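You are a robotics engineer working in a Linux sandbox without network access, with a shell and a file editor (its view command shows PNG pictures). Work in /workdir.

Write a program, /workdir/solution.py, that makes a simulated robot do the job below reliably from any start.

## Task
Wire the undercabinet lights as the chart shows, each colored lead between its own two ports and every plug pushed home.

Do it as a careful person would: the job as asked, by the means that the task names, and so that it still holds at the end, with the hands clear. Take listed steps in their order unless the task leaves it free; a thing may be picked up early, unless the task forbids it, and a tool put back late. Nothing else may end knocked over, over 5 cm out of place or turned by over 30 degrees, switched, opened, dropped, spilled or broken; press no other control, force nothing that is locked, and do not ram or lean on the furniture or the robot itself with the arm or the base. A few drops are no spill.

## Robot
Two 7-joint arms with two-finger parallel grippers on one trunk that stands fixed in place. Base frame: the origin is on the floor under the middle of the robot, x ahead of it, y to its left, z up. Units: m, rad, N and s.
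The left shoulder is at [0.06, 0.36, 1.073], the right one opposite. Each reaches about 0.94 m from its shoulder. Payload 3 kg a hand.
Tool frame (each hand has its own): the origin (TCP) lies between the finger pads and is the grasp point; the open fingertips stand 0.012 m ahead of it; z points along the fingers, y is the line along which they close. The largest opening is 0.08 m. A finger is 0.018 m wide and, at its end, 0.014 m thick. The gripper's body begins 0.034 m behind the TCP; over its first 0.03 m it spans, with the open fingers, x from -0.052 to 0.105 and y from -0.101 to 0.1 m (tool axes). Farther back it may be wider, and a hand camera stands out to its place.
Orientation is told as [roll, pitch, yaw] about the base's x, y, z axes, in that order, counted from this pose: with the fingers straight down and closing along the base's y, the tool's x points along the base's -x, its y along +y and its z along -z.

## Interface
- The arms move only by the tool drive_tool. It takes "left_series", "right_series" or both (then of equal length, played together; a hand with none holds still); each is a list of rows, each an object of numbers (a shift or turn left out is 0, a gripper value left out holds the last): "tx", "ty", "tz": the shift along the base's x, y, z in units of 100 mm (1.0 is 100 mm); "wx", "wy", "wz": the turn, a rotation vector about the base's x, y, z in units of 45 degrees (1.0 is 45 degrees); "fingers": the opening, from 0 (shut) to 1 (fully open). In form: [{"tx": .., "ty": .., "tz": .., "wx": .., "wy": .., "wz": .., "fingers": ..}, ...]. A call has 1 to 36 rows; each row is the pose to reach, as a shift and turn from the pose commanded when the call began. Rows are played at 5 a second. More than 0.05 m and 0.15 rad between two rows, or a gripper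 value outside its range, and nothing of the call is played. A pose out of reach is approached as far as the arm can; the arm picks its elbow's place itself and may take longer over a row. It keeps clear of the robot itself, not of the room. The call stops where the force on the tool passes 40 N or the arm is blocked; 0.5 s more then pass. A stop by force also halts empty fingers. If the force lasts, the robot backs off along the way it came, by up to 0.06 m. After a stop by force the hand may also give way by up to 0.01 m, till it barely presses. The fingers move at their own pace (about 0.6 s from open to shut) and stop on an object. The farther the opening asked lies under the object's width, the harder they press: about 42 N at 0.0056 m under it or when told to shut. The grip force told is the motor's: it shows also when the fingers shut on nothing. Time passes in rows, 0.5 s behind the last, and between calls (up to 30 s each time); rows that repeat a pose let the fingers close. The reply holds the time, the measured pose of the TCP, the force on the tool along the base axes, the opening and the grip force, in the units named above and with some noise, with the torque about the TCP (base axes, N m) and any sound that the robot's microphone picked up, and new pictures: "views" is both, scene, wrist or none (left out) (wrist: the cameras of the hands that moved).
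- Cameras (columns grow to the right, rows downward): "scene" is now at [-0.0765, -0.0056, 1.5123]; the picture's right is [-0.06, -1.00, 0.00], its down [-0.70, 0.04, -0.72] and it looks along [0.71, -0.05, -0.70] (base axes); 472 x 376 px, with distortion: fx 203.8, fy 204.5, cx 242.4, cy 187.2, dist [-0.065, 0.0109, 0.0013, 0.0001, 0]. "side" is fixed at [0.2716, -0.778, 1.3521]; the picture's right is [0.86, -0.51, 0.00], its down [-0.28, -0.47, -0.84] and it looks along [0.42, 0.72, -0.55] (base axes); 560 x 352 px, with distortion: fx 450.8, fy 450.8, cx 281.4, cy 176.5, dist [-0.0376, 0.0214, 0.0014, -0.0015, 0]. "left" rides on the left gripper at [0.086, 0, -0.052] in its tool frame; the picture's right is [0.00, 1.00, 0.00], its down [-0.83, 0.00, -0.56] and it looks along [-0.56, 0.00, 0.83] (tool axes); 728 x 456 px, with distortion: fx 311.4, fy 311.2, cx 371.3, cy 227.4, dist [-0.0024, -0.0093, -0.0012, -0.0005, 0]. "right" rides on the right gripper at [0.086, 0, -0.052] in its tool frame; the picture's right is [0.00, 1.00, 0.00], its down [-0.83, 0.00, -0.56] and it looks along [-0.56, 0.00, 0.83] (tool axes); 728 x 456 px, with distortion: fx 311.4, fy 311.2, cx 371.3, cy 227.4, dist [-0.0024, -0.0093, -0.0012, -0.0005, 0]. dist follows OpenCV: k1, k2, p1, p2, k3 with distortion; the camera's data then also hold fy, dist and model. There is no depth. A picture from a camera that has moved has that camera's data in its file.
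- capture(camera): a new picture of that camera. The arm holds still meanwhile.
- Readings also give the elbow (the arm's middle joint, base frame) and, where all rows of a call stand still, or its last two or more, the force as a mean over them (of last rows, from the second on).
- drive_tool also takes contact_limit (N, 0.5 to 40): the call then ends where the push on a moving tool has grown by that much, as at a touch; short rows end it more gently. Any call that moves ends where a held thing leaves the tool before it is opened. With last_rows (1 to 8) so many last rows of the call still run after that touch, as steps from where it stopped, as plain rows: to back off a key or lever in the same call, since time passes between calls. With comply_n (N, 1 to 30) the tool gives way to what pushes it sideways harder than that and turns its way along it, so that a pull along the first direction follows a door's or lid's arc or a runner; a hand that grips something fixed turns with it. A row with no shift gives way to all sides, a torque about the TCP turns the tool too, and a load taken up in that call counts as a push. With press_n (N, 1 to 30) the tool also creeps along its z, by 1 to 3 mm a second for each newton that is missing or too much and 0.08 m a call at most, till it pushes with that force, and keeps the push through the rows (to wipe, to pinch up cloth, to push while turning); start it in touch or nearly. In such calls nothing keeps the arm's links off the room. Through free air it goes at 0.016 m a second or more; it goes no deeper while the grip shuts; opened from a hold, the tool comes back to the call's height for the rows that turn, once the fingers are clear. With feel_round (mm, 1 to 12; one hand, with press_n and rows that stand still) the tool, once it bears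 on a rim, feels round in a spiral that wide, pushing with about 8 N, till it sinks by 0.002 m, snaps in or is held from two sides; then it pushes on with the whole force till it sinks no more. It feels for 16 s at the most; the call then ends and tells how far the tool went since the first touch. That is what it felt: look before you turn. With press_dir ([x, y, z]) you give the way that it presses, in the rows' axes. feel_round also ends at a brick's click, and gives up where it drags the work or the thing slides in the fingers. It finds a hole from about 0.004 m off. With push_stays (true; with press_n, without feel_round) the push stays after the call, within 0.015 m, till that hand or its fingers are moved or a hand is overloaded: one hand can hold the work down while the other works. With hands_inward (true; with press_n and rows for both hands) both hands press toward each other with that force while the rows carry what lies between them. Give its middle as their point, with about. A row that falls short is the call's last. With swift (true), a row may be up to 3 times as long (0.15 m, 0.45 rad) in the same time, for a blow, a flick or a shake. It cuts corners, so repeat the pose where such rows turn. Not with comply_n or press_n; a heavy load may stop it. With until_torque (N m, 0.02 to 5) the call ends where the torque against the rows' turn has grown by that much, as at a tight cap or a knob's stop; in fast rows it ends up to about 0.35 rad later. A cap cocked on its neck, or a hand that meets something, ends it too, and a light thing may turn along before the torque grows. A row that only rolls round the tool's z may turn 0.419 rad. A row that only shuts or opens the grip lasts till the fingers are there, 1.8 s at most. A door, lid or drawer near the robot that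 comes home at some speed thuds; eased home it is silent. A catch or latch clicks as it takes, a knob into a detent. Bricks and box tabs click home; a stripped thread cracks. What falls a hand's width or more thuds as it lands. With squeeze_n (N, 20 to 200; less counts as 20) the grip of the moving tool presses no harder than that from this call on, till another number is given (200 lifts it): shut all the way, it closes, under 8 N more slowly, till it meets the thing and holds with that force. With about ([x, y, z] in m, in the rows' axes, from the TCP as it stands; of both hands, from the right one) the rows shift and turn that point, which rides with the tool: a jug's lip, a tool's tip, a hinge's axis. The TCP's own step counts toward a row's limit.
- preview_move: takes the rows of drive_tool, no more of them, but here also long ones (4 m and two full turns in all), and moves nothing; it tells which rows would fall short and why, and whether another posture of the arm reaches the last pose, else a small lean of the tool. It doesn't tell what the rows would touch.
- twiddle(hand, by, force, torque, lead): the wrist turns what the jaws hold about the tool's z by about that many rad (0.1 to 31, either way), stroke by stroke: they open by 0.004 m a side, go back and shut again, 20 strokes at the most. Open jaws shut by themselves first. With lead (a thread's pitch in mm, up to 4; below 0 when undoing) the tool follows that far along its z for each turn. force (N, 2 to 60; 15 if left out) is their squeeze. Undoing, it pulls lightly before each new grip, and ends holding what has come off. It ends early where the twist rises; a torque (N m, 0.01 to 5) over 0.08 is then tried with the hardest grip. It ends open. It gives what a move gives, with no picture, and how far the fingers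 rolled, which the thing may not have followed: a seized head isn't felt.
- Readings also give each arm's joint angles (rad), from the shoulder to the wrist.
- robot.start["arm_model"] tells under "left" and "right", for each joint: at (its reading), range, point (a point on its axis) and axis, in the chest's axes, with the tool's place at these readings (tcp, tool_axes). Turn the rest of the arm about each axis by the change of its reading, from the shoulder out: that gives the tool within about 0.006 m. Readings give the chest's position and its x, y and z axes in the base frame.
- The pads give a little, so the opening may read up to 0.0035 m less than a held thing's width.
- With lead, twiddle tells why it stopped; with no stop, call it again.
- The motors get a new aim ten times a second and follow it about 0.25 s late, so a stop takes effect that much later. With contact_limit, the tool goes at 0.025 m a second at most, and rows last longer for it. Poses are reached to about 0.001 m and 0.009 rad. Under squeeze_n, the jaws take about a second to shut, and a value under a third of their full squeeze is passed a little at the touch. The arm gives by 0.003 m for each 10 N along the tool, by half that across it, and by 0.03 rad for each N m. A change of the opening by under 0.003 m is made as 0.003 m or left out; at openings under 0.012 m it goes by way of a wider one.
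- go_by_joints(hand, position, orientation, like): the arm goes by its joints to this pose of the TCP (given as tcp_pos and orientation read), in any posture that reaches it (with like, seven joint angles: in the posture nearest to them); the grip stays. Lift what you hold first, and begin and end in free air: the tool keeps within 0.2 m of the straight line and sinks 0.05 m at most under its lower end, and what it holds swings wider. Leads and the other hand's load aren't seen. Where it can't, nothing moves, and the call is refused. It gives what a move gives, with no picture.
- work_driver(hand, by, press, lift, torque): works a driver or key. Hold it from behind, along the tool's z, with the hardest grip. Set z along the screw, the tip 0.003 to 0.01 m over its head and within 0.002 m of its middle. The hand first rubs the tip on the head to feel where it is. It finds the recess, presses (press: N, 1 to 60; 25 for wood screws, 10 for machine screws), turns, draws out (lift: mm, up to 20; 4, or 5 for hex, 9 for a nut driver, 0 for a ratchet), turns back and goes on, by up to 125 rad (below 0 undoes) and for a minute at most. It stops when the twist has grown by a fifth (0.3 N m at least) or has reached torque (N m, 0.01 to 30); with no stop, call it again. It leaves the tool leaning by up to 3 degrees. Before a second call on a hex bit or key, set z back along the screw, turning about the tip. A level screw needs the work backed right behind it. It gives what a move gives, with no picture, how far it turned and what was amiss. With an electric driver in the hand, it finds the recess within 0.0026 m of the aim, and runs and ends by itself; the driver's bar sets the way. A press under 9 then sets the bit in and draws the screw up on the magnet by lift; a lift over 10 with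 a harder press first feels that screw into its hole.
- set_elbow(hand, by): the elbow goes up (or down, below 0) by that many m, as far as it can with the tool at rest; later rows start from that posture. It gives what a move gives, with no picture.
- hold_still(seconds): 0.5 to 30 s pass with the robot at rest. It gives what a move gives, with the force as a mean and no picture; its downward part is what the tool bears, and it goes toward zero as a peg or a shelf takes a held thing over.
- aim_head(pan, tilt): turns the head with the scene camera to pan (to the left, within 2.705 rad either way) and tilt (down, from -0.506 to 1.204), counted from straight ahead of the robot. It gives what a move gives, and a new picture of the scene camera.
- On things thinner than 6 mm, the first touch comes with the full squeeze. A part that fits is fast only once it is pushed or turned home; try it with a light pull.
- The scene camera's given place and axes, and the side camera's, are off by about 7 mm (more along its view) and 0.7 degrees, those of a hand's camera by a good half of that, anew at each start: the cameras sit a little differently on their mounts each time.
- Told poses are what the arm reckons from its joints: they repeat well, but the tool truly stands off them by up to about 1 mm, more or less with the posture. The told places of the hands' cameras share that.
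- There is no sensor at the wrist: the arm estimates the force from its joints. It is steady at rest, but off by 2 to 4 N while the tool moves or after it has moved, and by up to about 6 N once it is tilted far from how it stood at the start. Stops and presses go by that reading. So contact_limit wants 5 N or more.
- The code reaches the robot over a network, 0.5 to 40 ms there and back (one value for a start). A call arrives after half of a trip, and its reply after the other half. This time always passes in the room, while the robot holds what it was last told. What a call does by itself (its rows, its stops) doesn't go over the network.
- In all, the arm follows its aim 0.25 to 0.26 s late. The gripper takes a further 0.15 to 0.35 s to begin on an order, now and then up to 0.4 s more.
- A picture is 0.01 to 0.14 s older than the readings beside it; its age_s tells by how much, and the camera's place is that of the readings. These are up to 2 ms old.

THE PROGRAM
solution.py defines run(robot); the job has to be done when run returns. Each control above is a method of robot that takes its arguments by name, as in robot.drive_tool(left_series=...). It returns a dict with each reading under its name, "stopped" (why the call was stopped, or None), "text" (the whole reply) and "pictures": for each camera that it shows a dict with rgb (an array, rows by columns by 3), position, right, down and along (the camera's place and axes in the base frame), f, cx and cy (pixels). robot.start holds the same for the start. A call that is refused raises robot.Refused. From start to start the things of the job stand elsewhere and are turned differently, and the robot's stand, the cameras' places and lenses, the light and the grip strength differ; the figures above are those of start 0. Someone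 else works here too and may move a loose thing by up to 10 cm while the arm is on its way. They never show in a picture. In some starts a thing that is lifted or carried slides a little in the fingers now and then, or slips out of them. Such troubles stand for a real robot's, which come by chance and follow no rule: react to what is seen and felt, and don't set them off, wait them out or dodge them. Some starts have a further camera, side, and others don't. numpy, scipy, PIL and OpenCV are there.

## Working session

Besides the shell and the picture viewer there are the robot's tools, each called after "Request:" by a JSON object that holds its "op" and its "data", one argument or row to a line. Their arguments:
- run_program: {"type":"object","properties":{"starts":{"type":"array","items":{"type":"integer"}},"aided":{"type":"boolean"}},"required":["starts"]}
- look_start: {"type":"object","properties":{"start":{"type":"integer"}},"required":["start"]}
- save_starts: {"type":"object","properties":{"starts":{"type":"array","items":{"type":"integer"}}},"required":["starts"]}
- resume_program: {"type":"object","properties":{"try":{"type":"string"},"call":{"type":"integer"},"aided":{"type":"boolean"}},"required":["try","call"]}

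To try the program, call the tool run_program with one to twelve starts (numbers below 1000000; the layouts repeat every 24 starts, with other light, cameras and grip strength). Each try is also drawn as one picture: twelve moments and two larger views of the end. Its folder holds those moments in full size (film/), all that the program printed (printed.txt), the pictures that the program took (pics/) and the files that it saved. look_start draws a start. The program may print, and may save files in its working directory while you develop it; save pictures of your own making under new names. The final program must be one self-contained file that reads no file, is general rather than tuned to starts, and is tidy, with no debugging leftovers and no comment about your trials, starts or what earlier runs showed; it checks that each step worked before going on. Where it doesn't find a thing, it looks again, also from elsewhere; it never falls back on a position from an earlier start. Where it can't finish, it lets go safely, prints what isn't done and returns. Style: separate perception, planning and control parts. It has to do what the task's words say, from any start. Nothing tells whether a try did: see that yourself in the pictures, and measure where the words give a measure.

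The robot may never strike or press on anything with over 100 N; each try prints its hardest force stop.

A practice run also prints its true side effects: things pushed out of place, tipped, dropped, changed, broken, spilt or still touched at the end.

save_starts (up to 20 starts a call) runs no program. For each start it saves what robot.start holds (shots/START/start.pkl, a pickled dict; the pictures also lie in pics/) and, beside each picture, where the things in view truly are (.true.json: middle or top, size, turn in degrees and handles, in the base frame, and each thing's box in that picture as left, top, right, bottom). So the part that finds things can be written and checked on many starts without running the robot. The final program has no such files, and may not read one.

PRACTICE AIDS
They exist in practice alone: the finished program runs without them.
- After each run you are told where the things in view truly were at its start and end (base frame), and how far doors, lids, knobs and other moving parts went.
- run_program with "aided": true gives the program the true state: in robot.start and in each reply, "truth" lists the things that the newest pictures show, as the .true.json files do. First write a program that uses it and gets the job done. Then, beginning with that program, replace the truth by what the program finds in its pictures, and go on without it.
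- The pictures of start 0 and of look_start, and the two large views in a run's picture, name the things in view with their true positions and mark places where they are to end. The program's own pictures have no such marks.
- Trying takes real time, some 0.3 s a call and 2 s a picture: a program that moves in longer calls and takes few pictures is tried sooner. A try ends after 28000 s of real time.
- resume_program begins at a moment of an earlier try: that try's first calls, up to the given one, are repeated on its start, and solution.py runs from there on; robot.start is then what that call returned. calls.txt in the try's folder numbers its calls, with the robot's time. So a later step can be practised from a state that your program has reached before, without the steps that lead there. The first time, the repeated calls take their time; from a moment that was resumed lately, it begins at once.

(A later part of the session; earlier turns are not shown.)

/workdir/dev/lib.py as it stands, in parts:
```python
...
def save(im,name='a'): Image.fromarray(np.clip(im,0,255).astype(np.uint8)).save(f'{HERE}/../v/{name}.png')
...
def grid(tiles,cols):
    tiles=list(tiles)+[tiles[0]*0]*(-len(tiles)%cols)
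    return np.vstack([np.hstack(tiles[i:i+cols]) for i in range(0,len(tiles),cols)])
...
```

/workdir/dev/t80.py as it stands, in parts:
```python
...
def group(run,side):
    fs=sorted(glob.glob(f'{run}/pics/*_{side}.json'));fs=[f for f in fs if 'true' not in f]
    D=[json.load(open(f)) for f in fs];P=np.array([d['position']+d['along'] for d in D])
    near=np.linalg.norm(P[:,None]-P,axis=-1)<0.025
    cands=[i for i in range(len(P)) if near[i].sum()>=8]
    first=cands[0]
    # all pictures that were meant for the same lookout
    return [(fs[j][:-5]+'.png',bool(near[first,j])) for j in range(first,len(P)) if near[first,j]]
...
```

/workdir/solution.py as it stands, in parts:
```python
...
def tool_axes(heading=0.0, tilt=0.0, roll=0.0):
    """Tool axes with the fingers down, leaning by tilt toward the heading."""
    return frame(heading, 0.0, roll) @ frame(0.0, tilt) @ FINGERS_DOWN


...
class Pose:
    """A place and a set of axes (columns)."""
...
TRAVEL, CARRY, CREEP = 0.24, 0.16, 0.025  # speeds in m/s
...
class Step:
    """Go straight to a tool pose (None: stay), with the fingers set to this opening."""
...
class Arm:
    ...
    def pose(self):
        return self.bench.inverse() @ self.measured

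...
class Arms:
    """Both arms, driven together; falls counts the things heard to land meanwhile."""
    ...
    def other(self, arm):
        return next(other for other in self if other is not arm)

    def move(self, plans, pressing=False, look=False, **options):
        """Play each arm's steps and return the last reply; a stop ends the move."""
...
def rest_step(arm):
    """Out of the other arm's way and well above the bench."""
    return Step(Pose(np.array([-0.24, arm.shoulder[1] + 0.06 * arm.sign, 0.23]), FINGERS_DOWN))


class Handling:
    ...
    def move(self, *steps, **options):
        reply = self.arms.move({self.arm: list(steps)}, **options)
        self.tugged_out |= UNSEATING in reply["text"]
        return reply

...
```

View /workdir/v/a.png

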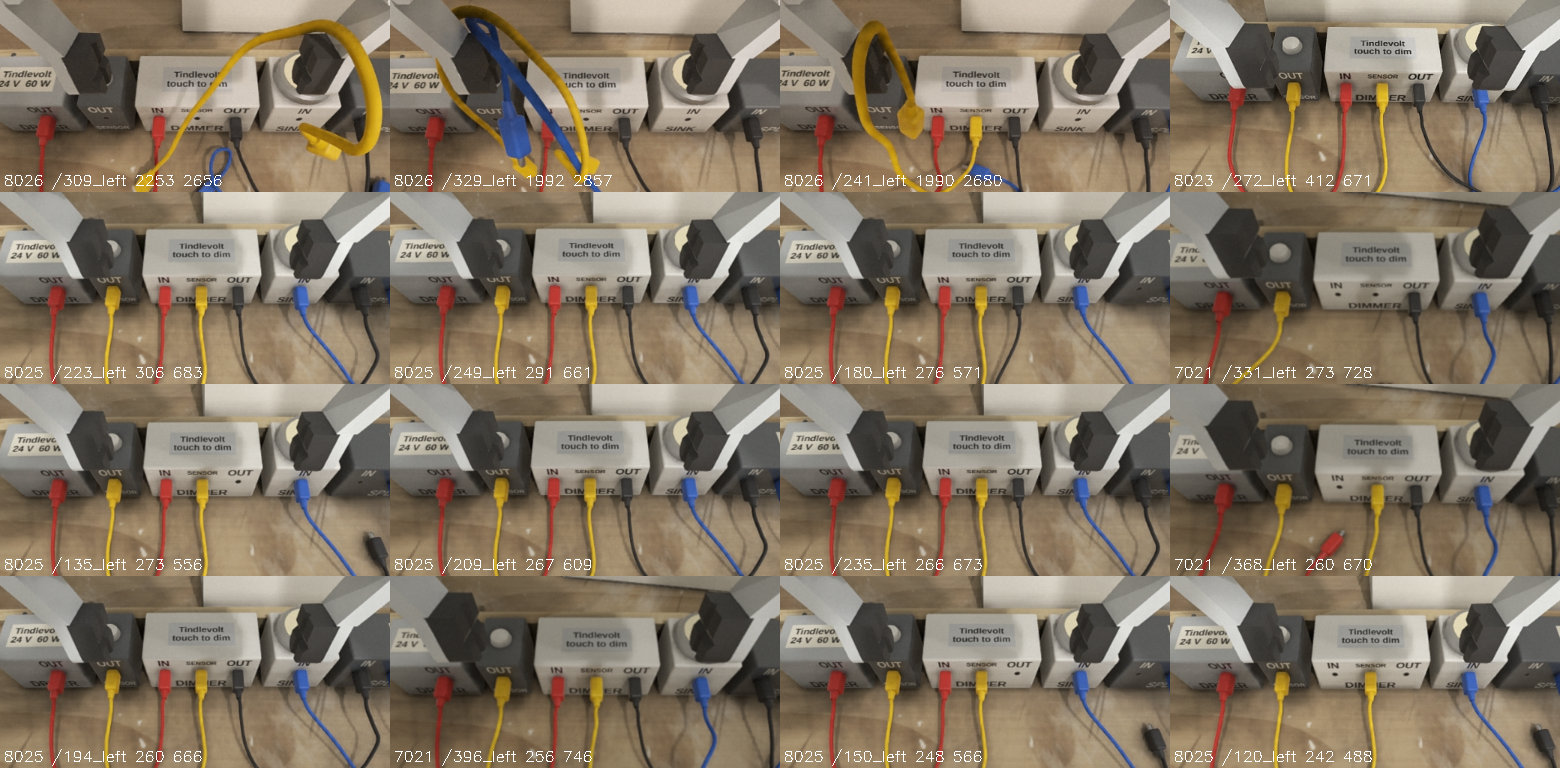

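```bash
cd /workdir/dev; cat ../runs/030_start8026/pics/241_left.json; echo; sed -n '196,290p' ../runs/030_start8026/calls.txt | awk '{printf "%s:%s%s ", $1,$2,($4=="capture"?"C":"")}'; ls ../runs/030_start8026/film | tr '\n' ' '
```

```text
{"position": [0.6492, 0.1901, 1.0233], "right": [-0.0049, 1.0, -0.0001], "down": [0.9442, 0.0047, 0.3296], "along": [0.3295, 0.0015, -0.9442], "f": 311.4, "cx": 371.3, "cy": 227.4, "fy": 311.2, "dist": [-0.0024, -0.0093, -0.0012, -0.0005, 0], "model": "radial", "age_s": 0.041}
196:430.8 197:431.9 198:439.5 199:440.6 200:441.7 201:445.0 202:447.4 203:448.9 204:453.0 205:453.0C 206:454.1 207:456.0 208:457.1 209:458.5 210:467.5 211:468.6 212:469.9 213:474.5 214:477.1 215:478.5 216:482.7 217:482.7C 218:484.4 219:486.3 220:487.4 221:495.9 222:497.0 223:498.3 224:503.0 225:506.7 226:508.1 227:511.6 228:511.6C 229:512.9 230:514.9 231:515.8 232:523.0 233:524.2 234:525.5 235:529.3 236:530.8 237:532.7 238:535.8 239:537.9 240:541.5 241:541.5C 242:542.9 243:544.8 244:545.9 245:557.8 246:558.9 247:560.2 248:564.6 249:567.2 250:568.6 251:570.6 252:571.8 253:572.5 254:573.5 255:575.1 256:578.4 257:578.4C 258:580.3 259:582.4 260:583.5 261:590.7 262:591.8 263:593.3 264:598.0 265:600.7 266:602.9 267:606.2 268:606.2C 269:607.6 270:609.5 271:610.4 272:614.6 273:617.0 274:618.4 275:621.4 276:621.4C 277:622.4 278:624.5 279:625.8 280:634.8 281:635.9 282:641.6 283:646.3 284:650.0 285:651.5 286:653.5 287:655.6 288:658.4 289:660.1 290:663.0 00_0s.png 01_26s.png 02_59s.png 03_90s.png 04_118s.png 05_152s.png 06_204s.png 07_256s.png 08_329s.png 09_413s.png 10_558s.png 11_663s.png 
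```

```bash
cd /workdir/dev; cp -r src src_030; cp ../solution.py solution_030.py; cat > x1.py <<'E'

def run(robot):
    arms=Arms(robot);arm=arms.by_side['left']
    for a in arms: a.bench=Pose(np.array([0.80,0.042,0.74]),np.eye(3))
    y={447:0.25,567:0.05,600:0.28,650:0.1}[int(robot.start['time_s'])]
    def go(p,roll,op=0.05,tilt=0):
        r=arms.move({arm:[Step(Pose(np.array(p),tool_axes(0.0,np.radians(tilt),np.radians(roll))),CARRY,op),Step()]},look=True)
        print(p,roll,r['stopped'],'thud' in r['text'],arm.pose.p.round(3),arm.force.round())
    arms.move({arms.other(arm):[rest_step(arms.other(arm))]})
    go([-0.14,y,0.085],0)
    go([-0.14,y,0.085],42)
    go([-0.14,y,0.085],-42)
    go([-0.14,y,0.12],0)
    go([-0.08,0.15,0.21],0,0.08,-15)
E
cat src/*.py x1.py > ../solution.py
```

```text
(no output)
```

Request:
{"op": "resume_program", "data": {
  "try": "030_start8026",
  "call": 202
}}

```text
start 8026: the program ran to its end; ended at 460 s after 6 calls; force stops 0; side effects: none; picture: runs/031_start8026/film.png
truly, at the start (base frame, m): yellow lead middle [0.641, 0.447, 0.743]; yellow plug middle [0.733, 0.411, 0.747], turned -128.0 degrees; yellow plug middle [0.699, 0.367, 0.747], turned -128.0 degrees; red lead middle [0.675, 0.164, 0.743]; red plug middle [0.746, 0.233, 0.747], turned -62.0 degrees; red plug middle [0.772, 0.184, 0.747], turned -62.0 degrees; blue lead middle [0.621, 0.079, 0.744]; blue plug middle [0.694, 0.151, 0.748], turned -59.0 degrees; blue plug middle [0.715, 0.099, 0.747], turned -61.0 degrees; black lead middle [0.622, 0.008, 0.745]; black plug middle [0.721, -0.008, 0.747], turned -114.0 degrees; black plug middle [0.696, -0.056, 0.747], turned -115.0 degrees; white lead middle [0.613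, -0.127, 0.743]; white plug middle [0.71, -0.115, 0.747], turned -97.0 degrees; white plug middle [0.704, -0.17, 0.747], turned -102.0 degrees; green lead middle [0.572, -0.221, 0.743]
truly, at the end (base frame, m): yellow lead middle [0.71, 0.244, 0.762]; yellow plug middle [0.694, 0.314, 0.747], turned -140.0 degrees; yellow plug middle [0.786, 0.195, 0.775], turned -90.0 degrees; red lead middle [0.693, 0.305, 0.761]; red plug middle [0.786, 0.375, 0.775], turned -90.0 degrees; red plug middle [0.786, 0.24, 0.775], turned -90.0 degrees; blue lead middle [0.691, 0.057, 0.757]; blue plug middle [0.74, 0.191, 0.75], turned -25.0 degrees; blue plug middle [0.785, -0.048, 0.775], turned -93.0 degrees; black lead middle [0.695, 0.069, 0.761]; black plug middle [0.786, 0.149, 0.775], turned -89.0 degrees; black plug middle [0.786, -0.004, 0.775], turned -91.0 degrees; white lead middle [0.692, -0.175, 0.757]; white plug middle [0.786, -0.139, 0.775], turned -90.0 degrees; white plug middle [0.786, -0.214, 0.775], turned -90.0 degrees; green lead middle [0.703, -0.199, 0.763]
[-0.14, 0.25, 0.085] 0 None False [-0.14   0.25   0.085] [-1.  1.  0.]
[-0.14, 0.25, 0.085] 42 None False [-0.14   0.25   0.085] [-1.  1.  2.]
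[-0.14, 0.25, 0.085] -42 None False [-0.14   0.25   0.085] [1. 1. 1.]
[-0.14, 0.25, 0.12] 0 None False [-0.14   0.25   0.121] [0. 1. 0.]
[-0.08, 0.15, 0.21] 0 None False [-0.081  0.15   0.21 ] [0. 0. 2.]
```

Request:
{"op": "resume_program", "data": {
  "try": "030_start8026",
  "call": 249
}}

```text
start 8026: the program ran to its end; ended at 578 s after 6 calls; force stops 1, the hardest at 47 N; side effects: none; picture: runs/032_start8026/film.png
truly, at the start (base frame, m): yellow lead middle [0.641, 0.447, 0.743]; yellow plug middle [0.733, 0.411, 0.747], turned -128.0 degrees; yellow plug middle [0.699, 0.367, 0.747], turned -128.0 degrees; red lead middle [0.675, 0.164, 0.743]; red plug middle [0.746, 0.233, 0.747], turned -62.0 degrees; red plug middle [0.772, 0.184, 0.747], turned -62.0 degrees; blue lead middle [0.621, 0.079, 0.744]; blue plug middle [0.694, 0.151, 0.748], turned -59.0 degrees; blue plug middle [0.715, 0.099, 0.747], turned -61.0 degrees; black lead middle [0.622, 0.008, 0.745]; black plug middle [0.721, -0.008, 0.747], turned -114.0 degrees; black plug middle [0.696, -0.056, 0.747], turned -115.0 degrees; white lead middle [0.613, -0.127, 0.743]; white plug middle [0.71, -0.115, 0.747], turned -97.0 degrees; white plug middle [0.704, -0.17, 0.747], turned -102.0 degrees; green lead middle [0.572, -0.221, 0.743]
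truly, at the end (base frame, m): yellow lead middle [0.657, 0.363, 0.762]; yellow plug middle [0.66, 0.32, 0.748], turned 4.0 degrees; yellow plug middle [0.591, 0.31, 0.751], turned -162.0 degrees; red lead middle [0.693, 0.311, 0.76]; red plug middle [0.786, 0.375, 0.775], turned -90.0 degrees; red plug middle [0.786, 0.24, 0.775], turned -91.0 degrees; blue lead middle [0.692, 0.062, 0.774]; blue plug middle [0.652, 0.124, 0.747], turned -92.0 degrees; blue plug middle [0.784, -0.048, 0.775], turned -93.0 degrees; black lead middle [0.694, 0.064, 0.773]; black plug middle [0.785, 0.149, 0.775], turned -88.0 degrees; black plug middle [0.786, -0.004, 0.775], turned -91.0 degrees; white lead middle [0.692, -0.175, 0.757]; white plug middle [0.786, -0.139, 0.775], turned -90.0 degrees; white plug middle [0.786, -0.214, 0.775], turned -90.0 degrees; green lead middle [0.703, -0.199, 0.763]
[-0.14, 0.05, 0.085] 0 None False [-0.139  0.053  0.087] [-0.  0.  0.]
[-0.14, 0.05, 0.085] 42 None False [-0.14   0.05   0.085] [0. 1. 0.]
[-0.14, 0.05, 0.085] -42 None False [-0.14   0.05   0.084] [ 1. -0.  0.]
[-0.14, 0.05, 0.12] 0 None False [-0.14   0.05   0.119] [-0.  0.  1.]
[-0.08, 0.15, 0.21] 0 None False [-0.08  0.15  0.21] [0. 1. 1.]
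```

Request:
{"op": "resume_program", "data": {
  "try": "030_start8026",
  "call": 265
}}

```text
start 8026: the program ran to its end; ended at 614 s after 6 calls; force stops 4, the hardest at 49 N; side effects: ul yellow lead is still touched; picture: runs/033_start8026/film.png
truly, at the start (base frame, m): yellow lead middle [0.641, 0.447, 0.743]; yellow plug middle [0.733, 0.411, 0.747], turned -128.0 degrees; yellow plug middle [0.699, 0.367, 0.747], turned -128.0 degrees; red lead middle [0.675, 0.164, 0.743]; red plug middle [0.746, 0.233, 0.747], turned -62.0 degrees; red plug middle [0.772, 0.184, 0.747], turned -62.0 degrees; blue lead middle [0.621, 0.079, 0.744]; blue plug middle [0.694, 0.151, 0.748], turned -59.0 degrees; blue plug middle [0.715, 0.099, 0.747], turned -61.0 degrees; black lead middle [0.622, 0.008, 0.745]; black plug middle [0.721, -0.008, 0.747], turned -114.0 degrees; black plug middle [0.696, -0.056, 0.747], turned -115.0 degrees; white lead middle [0.613, -0.127, 0.743]; white plug middle [0.71, -0.115, 0.747], turned -97.0 degrees; white plug middle [0.704, -0.17, 0.747], turned -102.0 degrees; green lead middle [0.572, -0.221, 0.743]
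truly, at the end (base frame, m): yellow lead middle [0.722, 0.243, 0.906]; yellow plug middle [0.697, 0.207, 0.857], turned 4.0 degrees; yellow plug middle [0.737, 0.25, 0.787], turned 50.0 degrees; red lead middle [0.693, 0.309, 0.76]; red plug middle [0.786, 0.375, 0.775], turned -90.0 degrees; red plug middle [0.786, 0.24, 0.775], turned -91.0 degrees; blue lead middle [0.706, 0.111, 0.766]; blue plug middle [0.715, 0.184, 0.747], turned -130.0 degrees; blue plug middle [0.715, -0.026, 0.75], turned -117.0 degrees; black lead middle [0.695, 0.064, 0.762]; black plug middle [0.785, 0.149, 0.775], turned -88.0 degrees; black plug middle [0.786, -0.004, 0.775], turned -91.0 degrees; white lead middle [0.692, -0.175, 0.757]; white plug middle [0.786, -0.139, 0.775], turned -90.0 degrees; white plug middle [0.786, -0.214, 0.775], turned -90.0 degrees; green lead middle [0.703, -0.199, 0.763]
[-0.14, 0.28, 0.085] 0 None False [-0.14   0.28   0.086] [0. 1. 1.]
[-0.14, 0.28, 0.085] 42 None False [-0.14   0.28   0.085] [0. 1. 1.]
[-0.14, 0.28, 0.085] -42 None False [-0.14   0.28   0.085] [ 0.  0. -0.]
[-0.14, 0.28, 0.12] 0 None False [-0.14  0.28  0.12] [ 0.  1. -1.]
[-0.08, 0.15, 0.21] 0 None False [-0.08  0.15  0.21] [1. 1. 1.]
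```

Request:
{"op": "resume_program", "data": {
  "try": "030_start8026",
  "call": 284
}}

```text
start 8026: the program ran to its end; ended at 662 s after 6 calls; force stops 1, the hardest at 40 N; side effects: ul yellow lead is still touched; ul blue lead is still touched; picture: runs/034_start8026/film.png
truly, at the start (base frame, m): yellow lead middle [0.641, 0.447, 0.743]; yellow plug middle [0.733, 0.411, 0.747], turned -128.0 degrees; yellow plug middle [0.699, 0.367, 0.747], turned -128.0 degrees; red lead middle [0.675, 0.164, 0.743]; red plug middle [0.746, 0.233, 0.747], turned -62.0 degrees; red plug middle [0.772, 0.184, 0.747], turned -62.0 degrees; blue lead middle [0.621, 0.079, 0.744]; blue plug middle [0.694, 0.151, 0.748], turned -59.0 degrees; blue plug middle [0.715, 0.099, 0.747], turned -61.0 degrees; black lead middle [0.622, 0.008, 0.745]; black plug middle [0.721, -0.008, 0.747], turned -114.0 degrees; black plug middle [0.696, -0.056, 0.747], turned -115.0 degrees; white lead middle [0.613, -0.127, 0.743]; white plug middle [0.71, -0.115, 0.747], turned -97.0 degrees; white plug middle [0.704, -0.17, 0.747], turned -102.0 degrees; green lead middle [0.572, -0.221, 0.743]
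truly, at the end (base frame, m): yellow lead middle [0.709, 0.239, 0.903]; yellow plug middle [0.69, 0.206, 0.833], turned -7.0 degrees; yellow plug middle [0.694, 0.25, 0.807], turned 77.0 degrees; red lead middle [0.703, 0.304, 0.801]; red plug middle [0.786, 0.375, 0.775], turned -90.0 degrees; red plug middle [0.786, 0.24, 0.775], turned -90.0 degrees; blue lead middle [0.704, 0.237, 0.891]; blue plug middle [0.734, 0.259, 0.87], turned -99.0 degrees; blue plug middle [0.699, 0.244, 0.757], turned -159.0 degrees; black lead middle [0.694, 0.064, 0.773]; black plug middle [0.785, 0.149, 0.775], turned -88.0 degrees; black plug middle [0.786, -0.004, 0.775], turned -91.0 degrees; white lead middle [0.692, -0.175, 0.757]; white plug middle [0.786, -0.139, 0.775], turned -90.0 degrees; white plug middle [0.786, -0.214, 0.775], turned -90.0 degrees; green lead middle [0.703, -0.199, 0.763]
[-0.14, 0.1, 0.085] 0 None False [-0.14   0.099  0.085] [ 0. -0.  0.]
[-0.14, 0.1, 0.085] 42 None False [-0.14   0.1    0.085] [-1.  2.  2.]
[-0.14, 0.1, 0.085] -42 None False [-0.14   0.1    0.085] [ 0.  2. -0.]
[-0.14, 0.1, 0.12] 0 None False [-0.14  0.1   0.12] [-0.  1.  0.]
[-0.08, 0.15, 0.21] 0 None False [-0.08  0.15  0.21] [ 0.  2. -1.]
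```

```bash
cd /workdir/dev; cat > t82.py <<'E'
import sys,glob
from PIL import Image, ImageDraw
runs=[glob.glob(f'../runs/{r}_*')[0] for r in sys.argv[1:]]
F=[sorted(glob.glob(r+'/pics/*_left.png'))[-7:] for r in runs];n=max(map(len,F));w=1900//n;h=w*456//728
M=Image.new('RGB',(n*w,len(F)*h))
for i,fs in enumerate(F):
    for k,f in enumerate(fs):
        im=Image.open(f).convert('RGB').rotate(180).resize((w,h),Image.LANCZOS);ImageDraw.Draw(im).text((5,h-15),f[8:11]+' '+f[-12:-4],fill='white');M.paste(im,(k*w,i*h))
M.save('../v/a.png')
E
python t82.py 031 032 033 034
```

```text
(no output)
```

View /workdir/v/a.png

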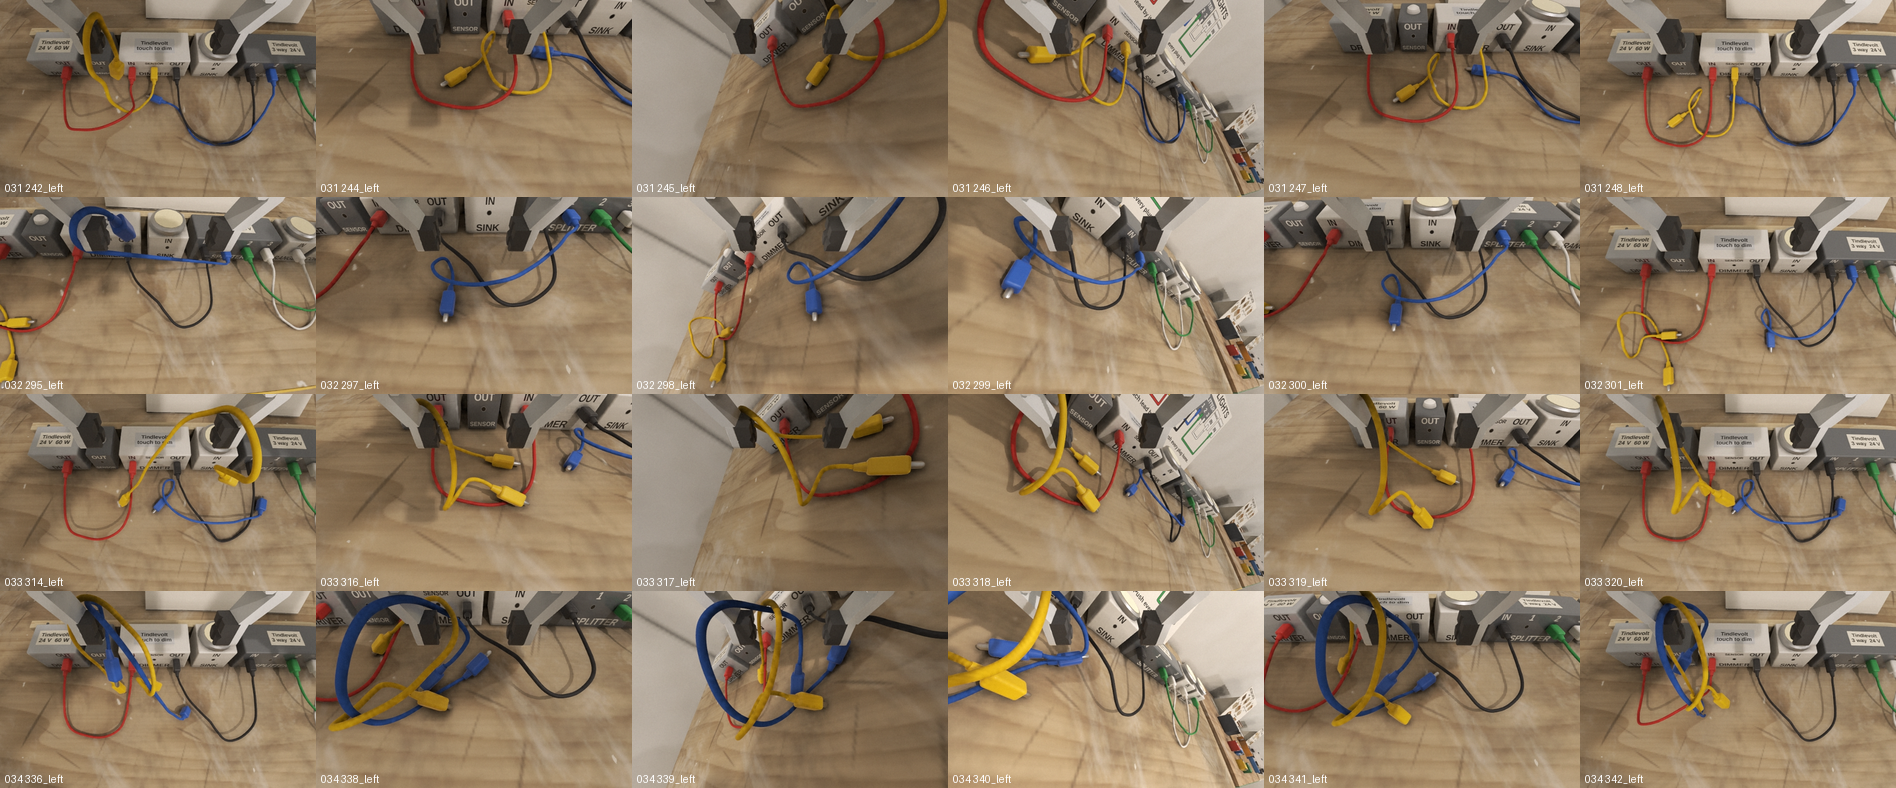

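```bash
cd /workdir/dev; cat > x1.py <<'E'

def run(robot):
    arms=Arms(robot);arm=arms.by_side['left']
    for a in arms: a.bench=Pose(np.array([0.80,0.042,0.74]),np.eye(3))
    y,first={447:(0.25,1),567:(0.05,1),600:(0.28,-1),650:(0.1,1)}[int(robot.start['time_s'])]
    def go(p,roll,op=0.08,tilt=0,look=True):
        r=arms.move({arm:[Step(Pose(np.array(p),tool_axes(0.0,np.radians(tilt),np.radians(roll))),CARRY,op),Step()]},look=look)
        print(p,roll,r['stopped'],'thud' in r['text'],arm.pose.p.round(3),arm.force.round())
    arms.move({arms.other(arm):[rest_step(arms.other(arm))]})
    for s in (first,-first):
        go([-0.14,y,0.085],45*s)
        go([-0.14,y+0.05*s,0.19],45*s)
        go([-0.08,0.15,0.21],0,0.08,-15)
E
cat src/*.py x1.py > ../solution.py
```

```text
(no output)
```

Request:
{"op": "resume_program", "data": {
  "try": "030_start8026",
  "call": 265
}}

```text
start 8026: the program ran to its end; ended at 615 s after 7 calls; force stops 0; side effects: none; picture: runs/035_start8026/film.png
truly, at the start (base frame, m): yellow lead middle [0.641, 0.447, 0.743]; yellow plug middle [0.733, 0.411, 0.747], turned -128.0 degrees; yellow plug middle [0.699, 0.367, 0.747], turned -128.0 degrees; red lead middle [0.675, 0.164, 0.743]; red plug middle [0.746, 0.233, 0.747], turned -62.0 degrees; red plug middle [0.772, 0.184, 0.747], turned -62.0 degrees; blue lead middle [0.621, 0.079, 0.744]; blue plug middle [0.694, 0.151, 0.748], turned -59.0 degrees; blue plug middle [0.715, 0.099, 0.747], turned -61.0 degrees; black lead middle [0.622, 0.008, 0.745]; black plug middle [0.721, -0.008, 0.747], turned -114.0 degrees; black plug middle [0.696, -0.056, 0.747], turned -115.0 degrees; white lead middle [0.613, -0.127, 0.743]; white plug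 middle [0.71, -0.115, 0.747], turned -97.0 degrees; white plug middle [0.704, -0.17, 0.747], turned -102.0 degrees; green lead middle [0.572, -0.221, 0.743]
truly, at the end (base frame, m): yellow lead middle [0.749, 0.234, 0.802]; yellow plug middle [0.706, 0.182, 0.755], turned -48.0 degrees; yellow plug middle [0.752, 0.196, 0.749], turned 27.0 degrees; red lead middle [0.693, 0.309, 0.758]; red plug middle [0.786, 0.375, 0.775], turned -90.0 degrees; red plug middle [0.786, 0.24, 0.775], turned -91.0 degrees; blue lead middle [0.708, 0.103, 0.766]; blue plug middle [0.729, 0.175, 0.747], turned -149.0 degrees; blue plug middle [0.714, -0.026, 0.749], turned -116.0 degrees; black lead middle [0.695, 0.064, 0.762]; black plug middle [0.785, 0.149, 0.775], turned -88.0 degrees; black plug middle [0.786, -0.004, 0.775], turned -91.0 degrees; white lead middle [0.692, -0.175, 0.757]; white plug middle [0.786, -0.139, 0.775], turned -90.0 degrees; white plug middle [0.786, -0.214, 0.775], turned -90.0 degrees; green lead middle [0.703, -0.199, 0.763]
[-0.14, 0.28, 0.085] -45 None False [-0.14   0.28   0.086] [1. 0. 1.]
[-0.14, 0.23000000000000004, 0.19] -45 None False [-0.14  0.23  0.19] [-1.  0. -1.]
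[-0.08, 0.15, 0.21] 0 None False [-0.08   0.15   0.211] [1. 2. 0.]
[-0.14, 0.28, 0.085] 45 None False [-0.139  0.28   0.086] [-1.  1.  2.]
[-0.14, 0.33, 0.19] 45 None False [-0.139  0.331  0.19 ] [-0.  1.  0.]
[-0.08, 0.15, 0.21] 0 None False [-0.08   0.15   0.211] [1. 1. 1.]
```

Request:
{"op": "resume_program", "data": {
  "try": "030_start8026",
  "call": 284
}}

```text
start 8026: the program ran to its end; ended at 663 s after 7 calls; force stops 0; side effects: none; picture: runs/036_start8026/film.png
truly, at the start (base frame, m): yellow lead middle [0.641, 0.447, 0.743]; yellow plug middle [0.733, 0.411, 0.747], turned -128.0 degrees; yellow plug middle [0.699, 0.367, 0.747], turned -128.0 degrees; red lead middle [0.675, 0.164, 0.743]; red plug middle [0.746, 0.233, 0.747], turned -62.0 degrees; red plug middle [0.772, 0.184, 0.747], turned -62.0 degrees; blue lead middle [0.621, 0.079, 0.744]; blue plug middle [0.694, 0.151, 0.748], turned -59.0 degrees; blue plug middle [0.715, 0.099, 0.747], turned -61.0 degrees; black lead middle [0.622, 0.008, 0.745]; black plug middle [0.721, -0.008, 0.747], turned -114.0 degrees; black plug middle [0.696, -0.056, 0.747], turned -115.0 degrees; white lead middle [0.613, -0.127, 0.743]; white plug middle [0.71, -0.115, 0.747], turned -97.0 degrees; white plug middle [0.704, -0.17, 0.747], turned -102.0 degrees; green lead middle [0.572, -0.221, 0.743]
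truly, at the end (base frame, m): yellow lead middle [0.656, 0.226, 0.77]; yellow plug middle [0.657, 0.195, 0.75], turned -83.0 degrees; yellow plug middle [0.74, 0.28, 0.755], turned 6.0 degrees; red lead middle [0.693, 0.308, 0.759]; red plug middle [0.786, 0.375, 0.775], turned -90.0 degrees; red plug middle [0.786, 0.24, 0.775], turned -90.0 degrees; blue lead middle [0.655, 0.156, 0.774]; blue plug middle [0.688, 0.164, 0.75], turned 96.0 degrees; blue plug middle [0.688, 0.132, 0.752], turned -57.0 degrees; black lead middle [0.694, 0.064, 0.773]; black plug middle [0.785, 0.149, 0.775], turned -88.0 degrees; black plug middle [0.786, -0.004, 0.775], turned -91.0 degrees; white lead middle [0.692, -0.175, 0.757]; white plug middle [0.786, -0.139, 0.775], turned -90.0 degrees; white plug middle [0.786, -0.214, 0.775], turned -90.0 degrees; green lead middle [0.703, -0.199, 0.763]
[-0.14, 0.1, 0.085] 45 None False [-0.14   0.1    0.085] [0. 0. 1.]
[-0.14, 0.15000000000000002, 0.19] 45 None False [-0.14  0.15  0.19] [1. 1. 0.]
[-0.08, 0.15, 0.21] 0 None False [-0.08   0.15   0.211] [-0.  1.  1.]
[-0.14, 0.1, 0.085] -45 None False [-0.14   0.1    0.086] [ 0. -1.  2.]
[-0.14, 0.05, 0.19] -45 None False [-0.14  0.05  0.19] [1. 0. 1.]
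[-0.08, 0.15, 0.21] 0 None False [-0.08  0.15  0.21] [1. 1. 1.]
```

```bash
cd /workdir/dev; python t82.py 035 036
```

```text
(no output)
```

View /workdir/v/a.png

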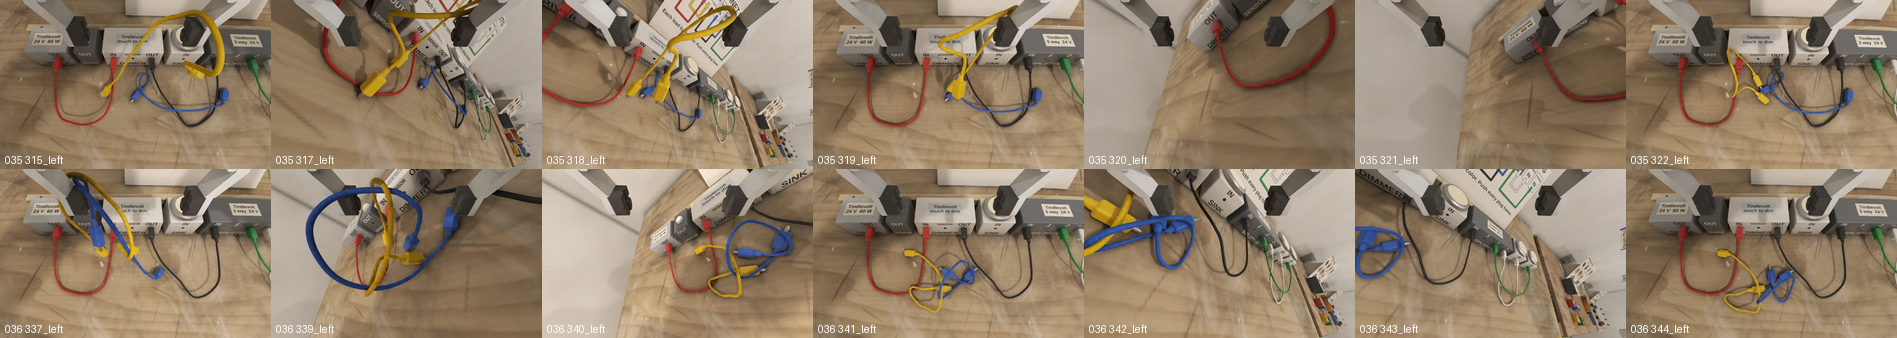

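```bash
cd /workdir/dev; python - <<'E'
from t80 import *
G=group('../runs/030_start8021','right');T=[]
print(len(G))
for f,_ in G:
    im=np.array(Image.open(f).convert('RGB'))[40:330,190:600][::-1,::-1].copy();im=cv2.resize(im,None,fx=0.66,fy=0.66,interpolation=cv2.INTER_AREA)
    cv2.putText(im,f[-13:-10],(3,185),0,0.5,(255,255,255),1);T.append(im)
save(grid(T,7))
E
```

```text
44
```

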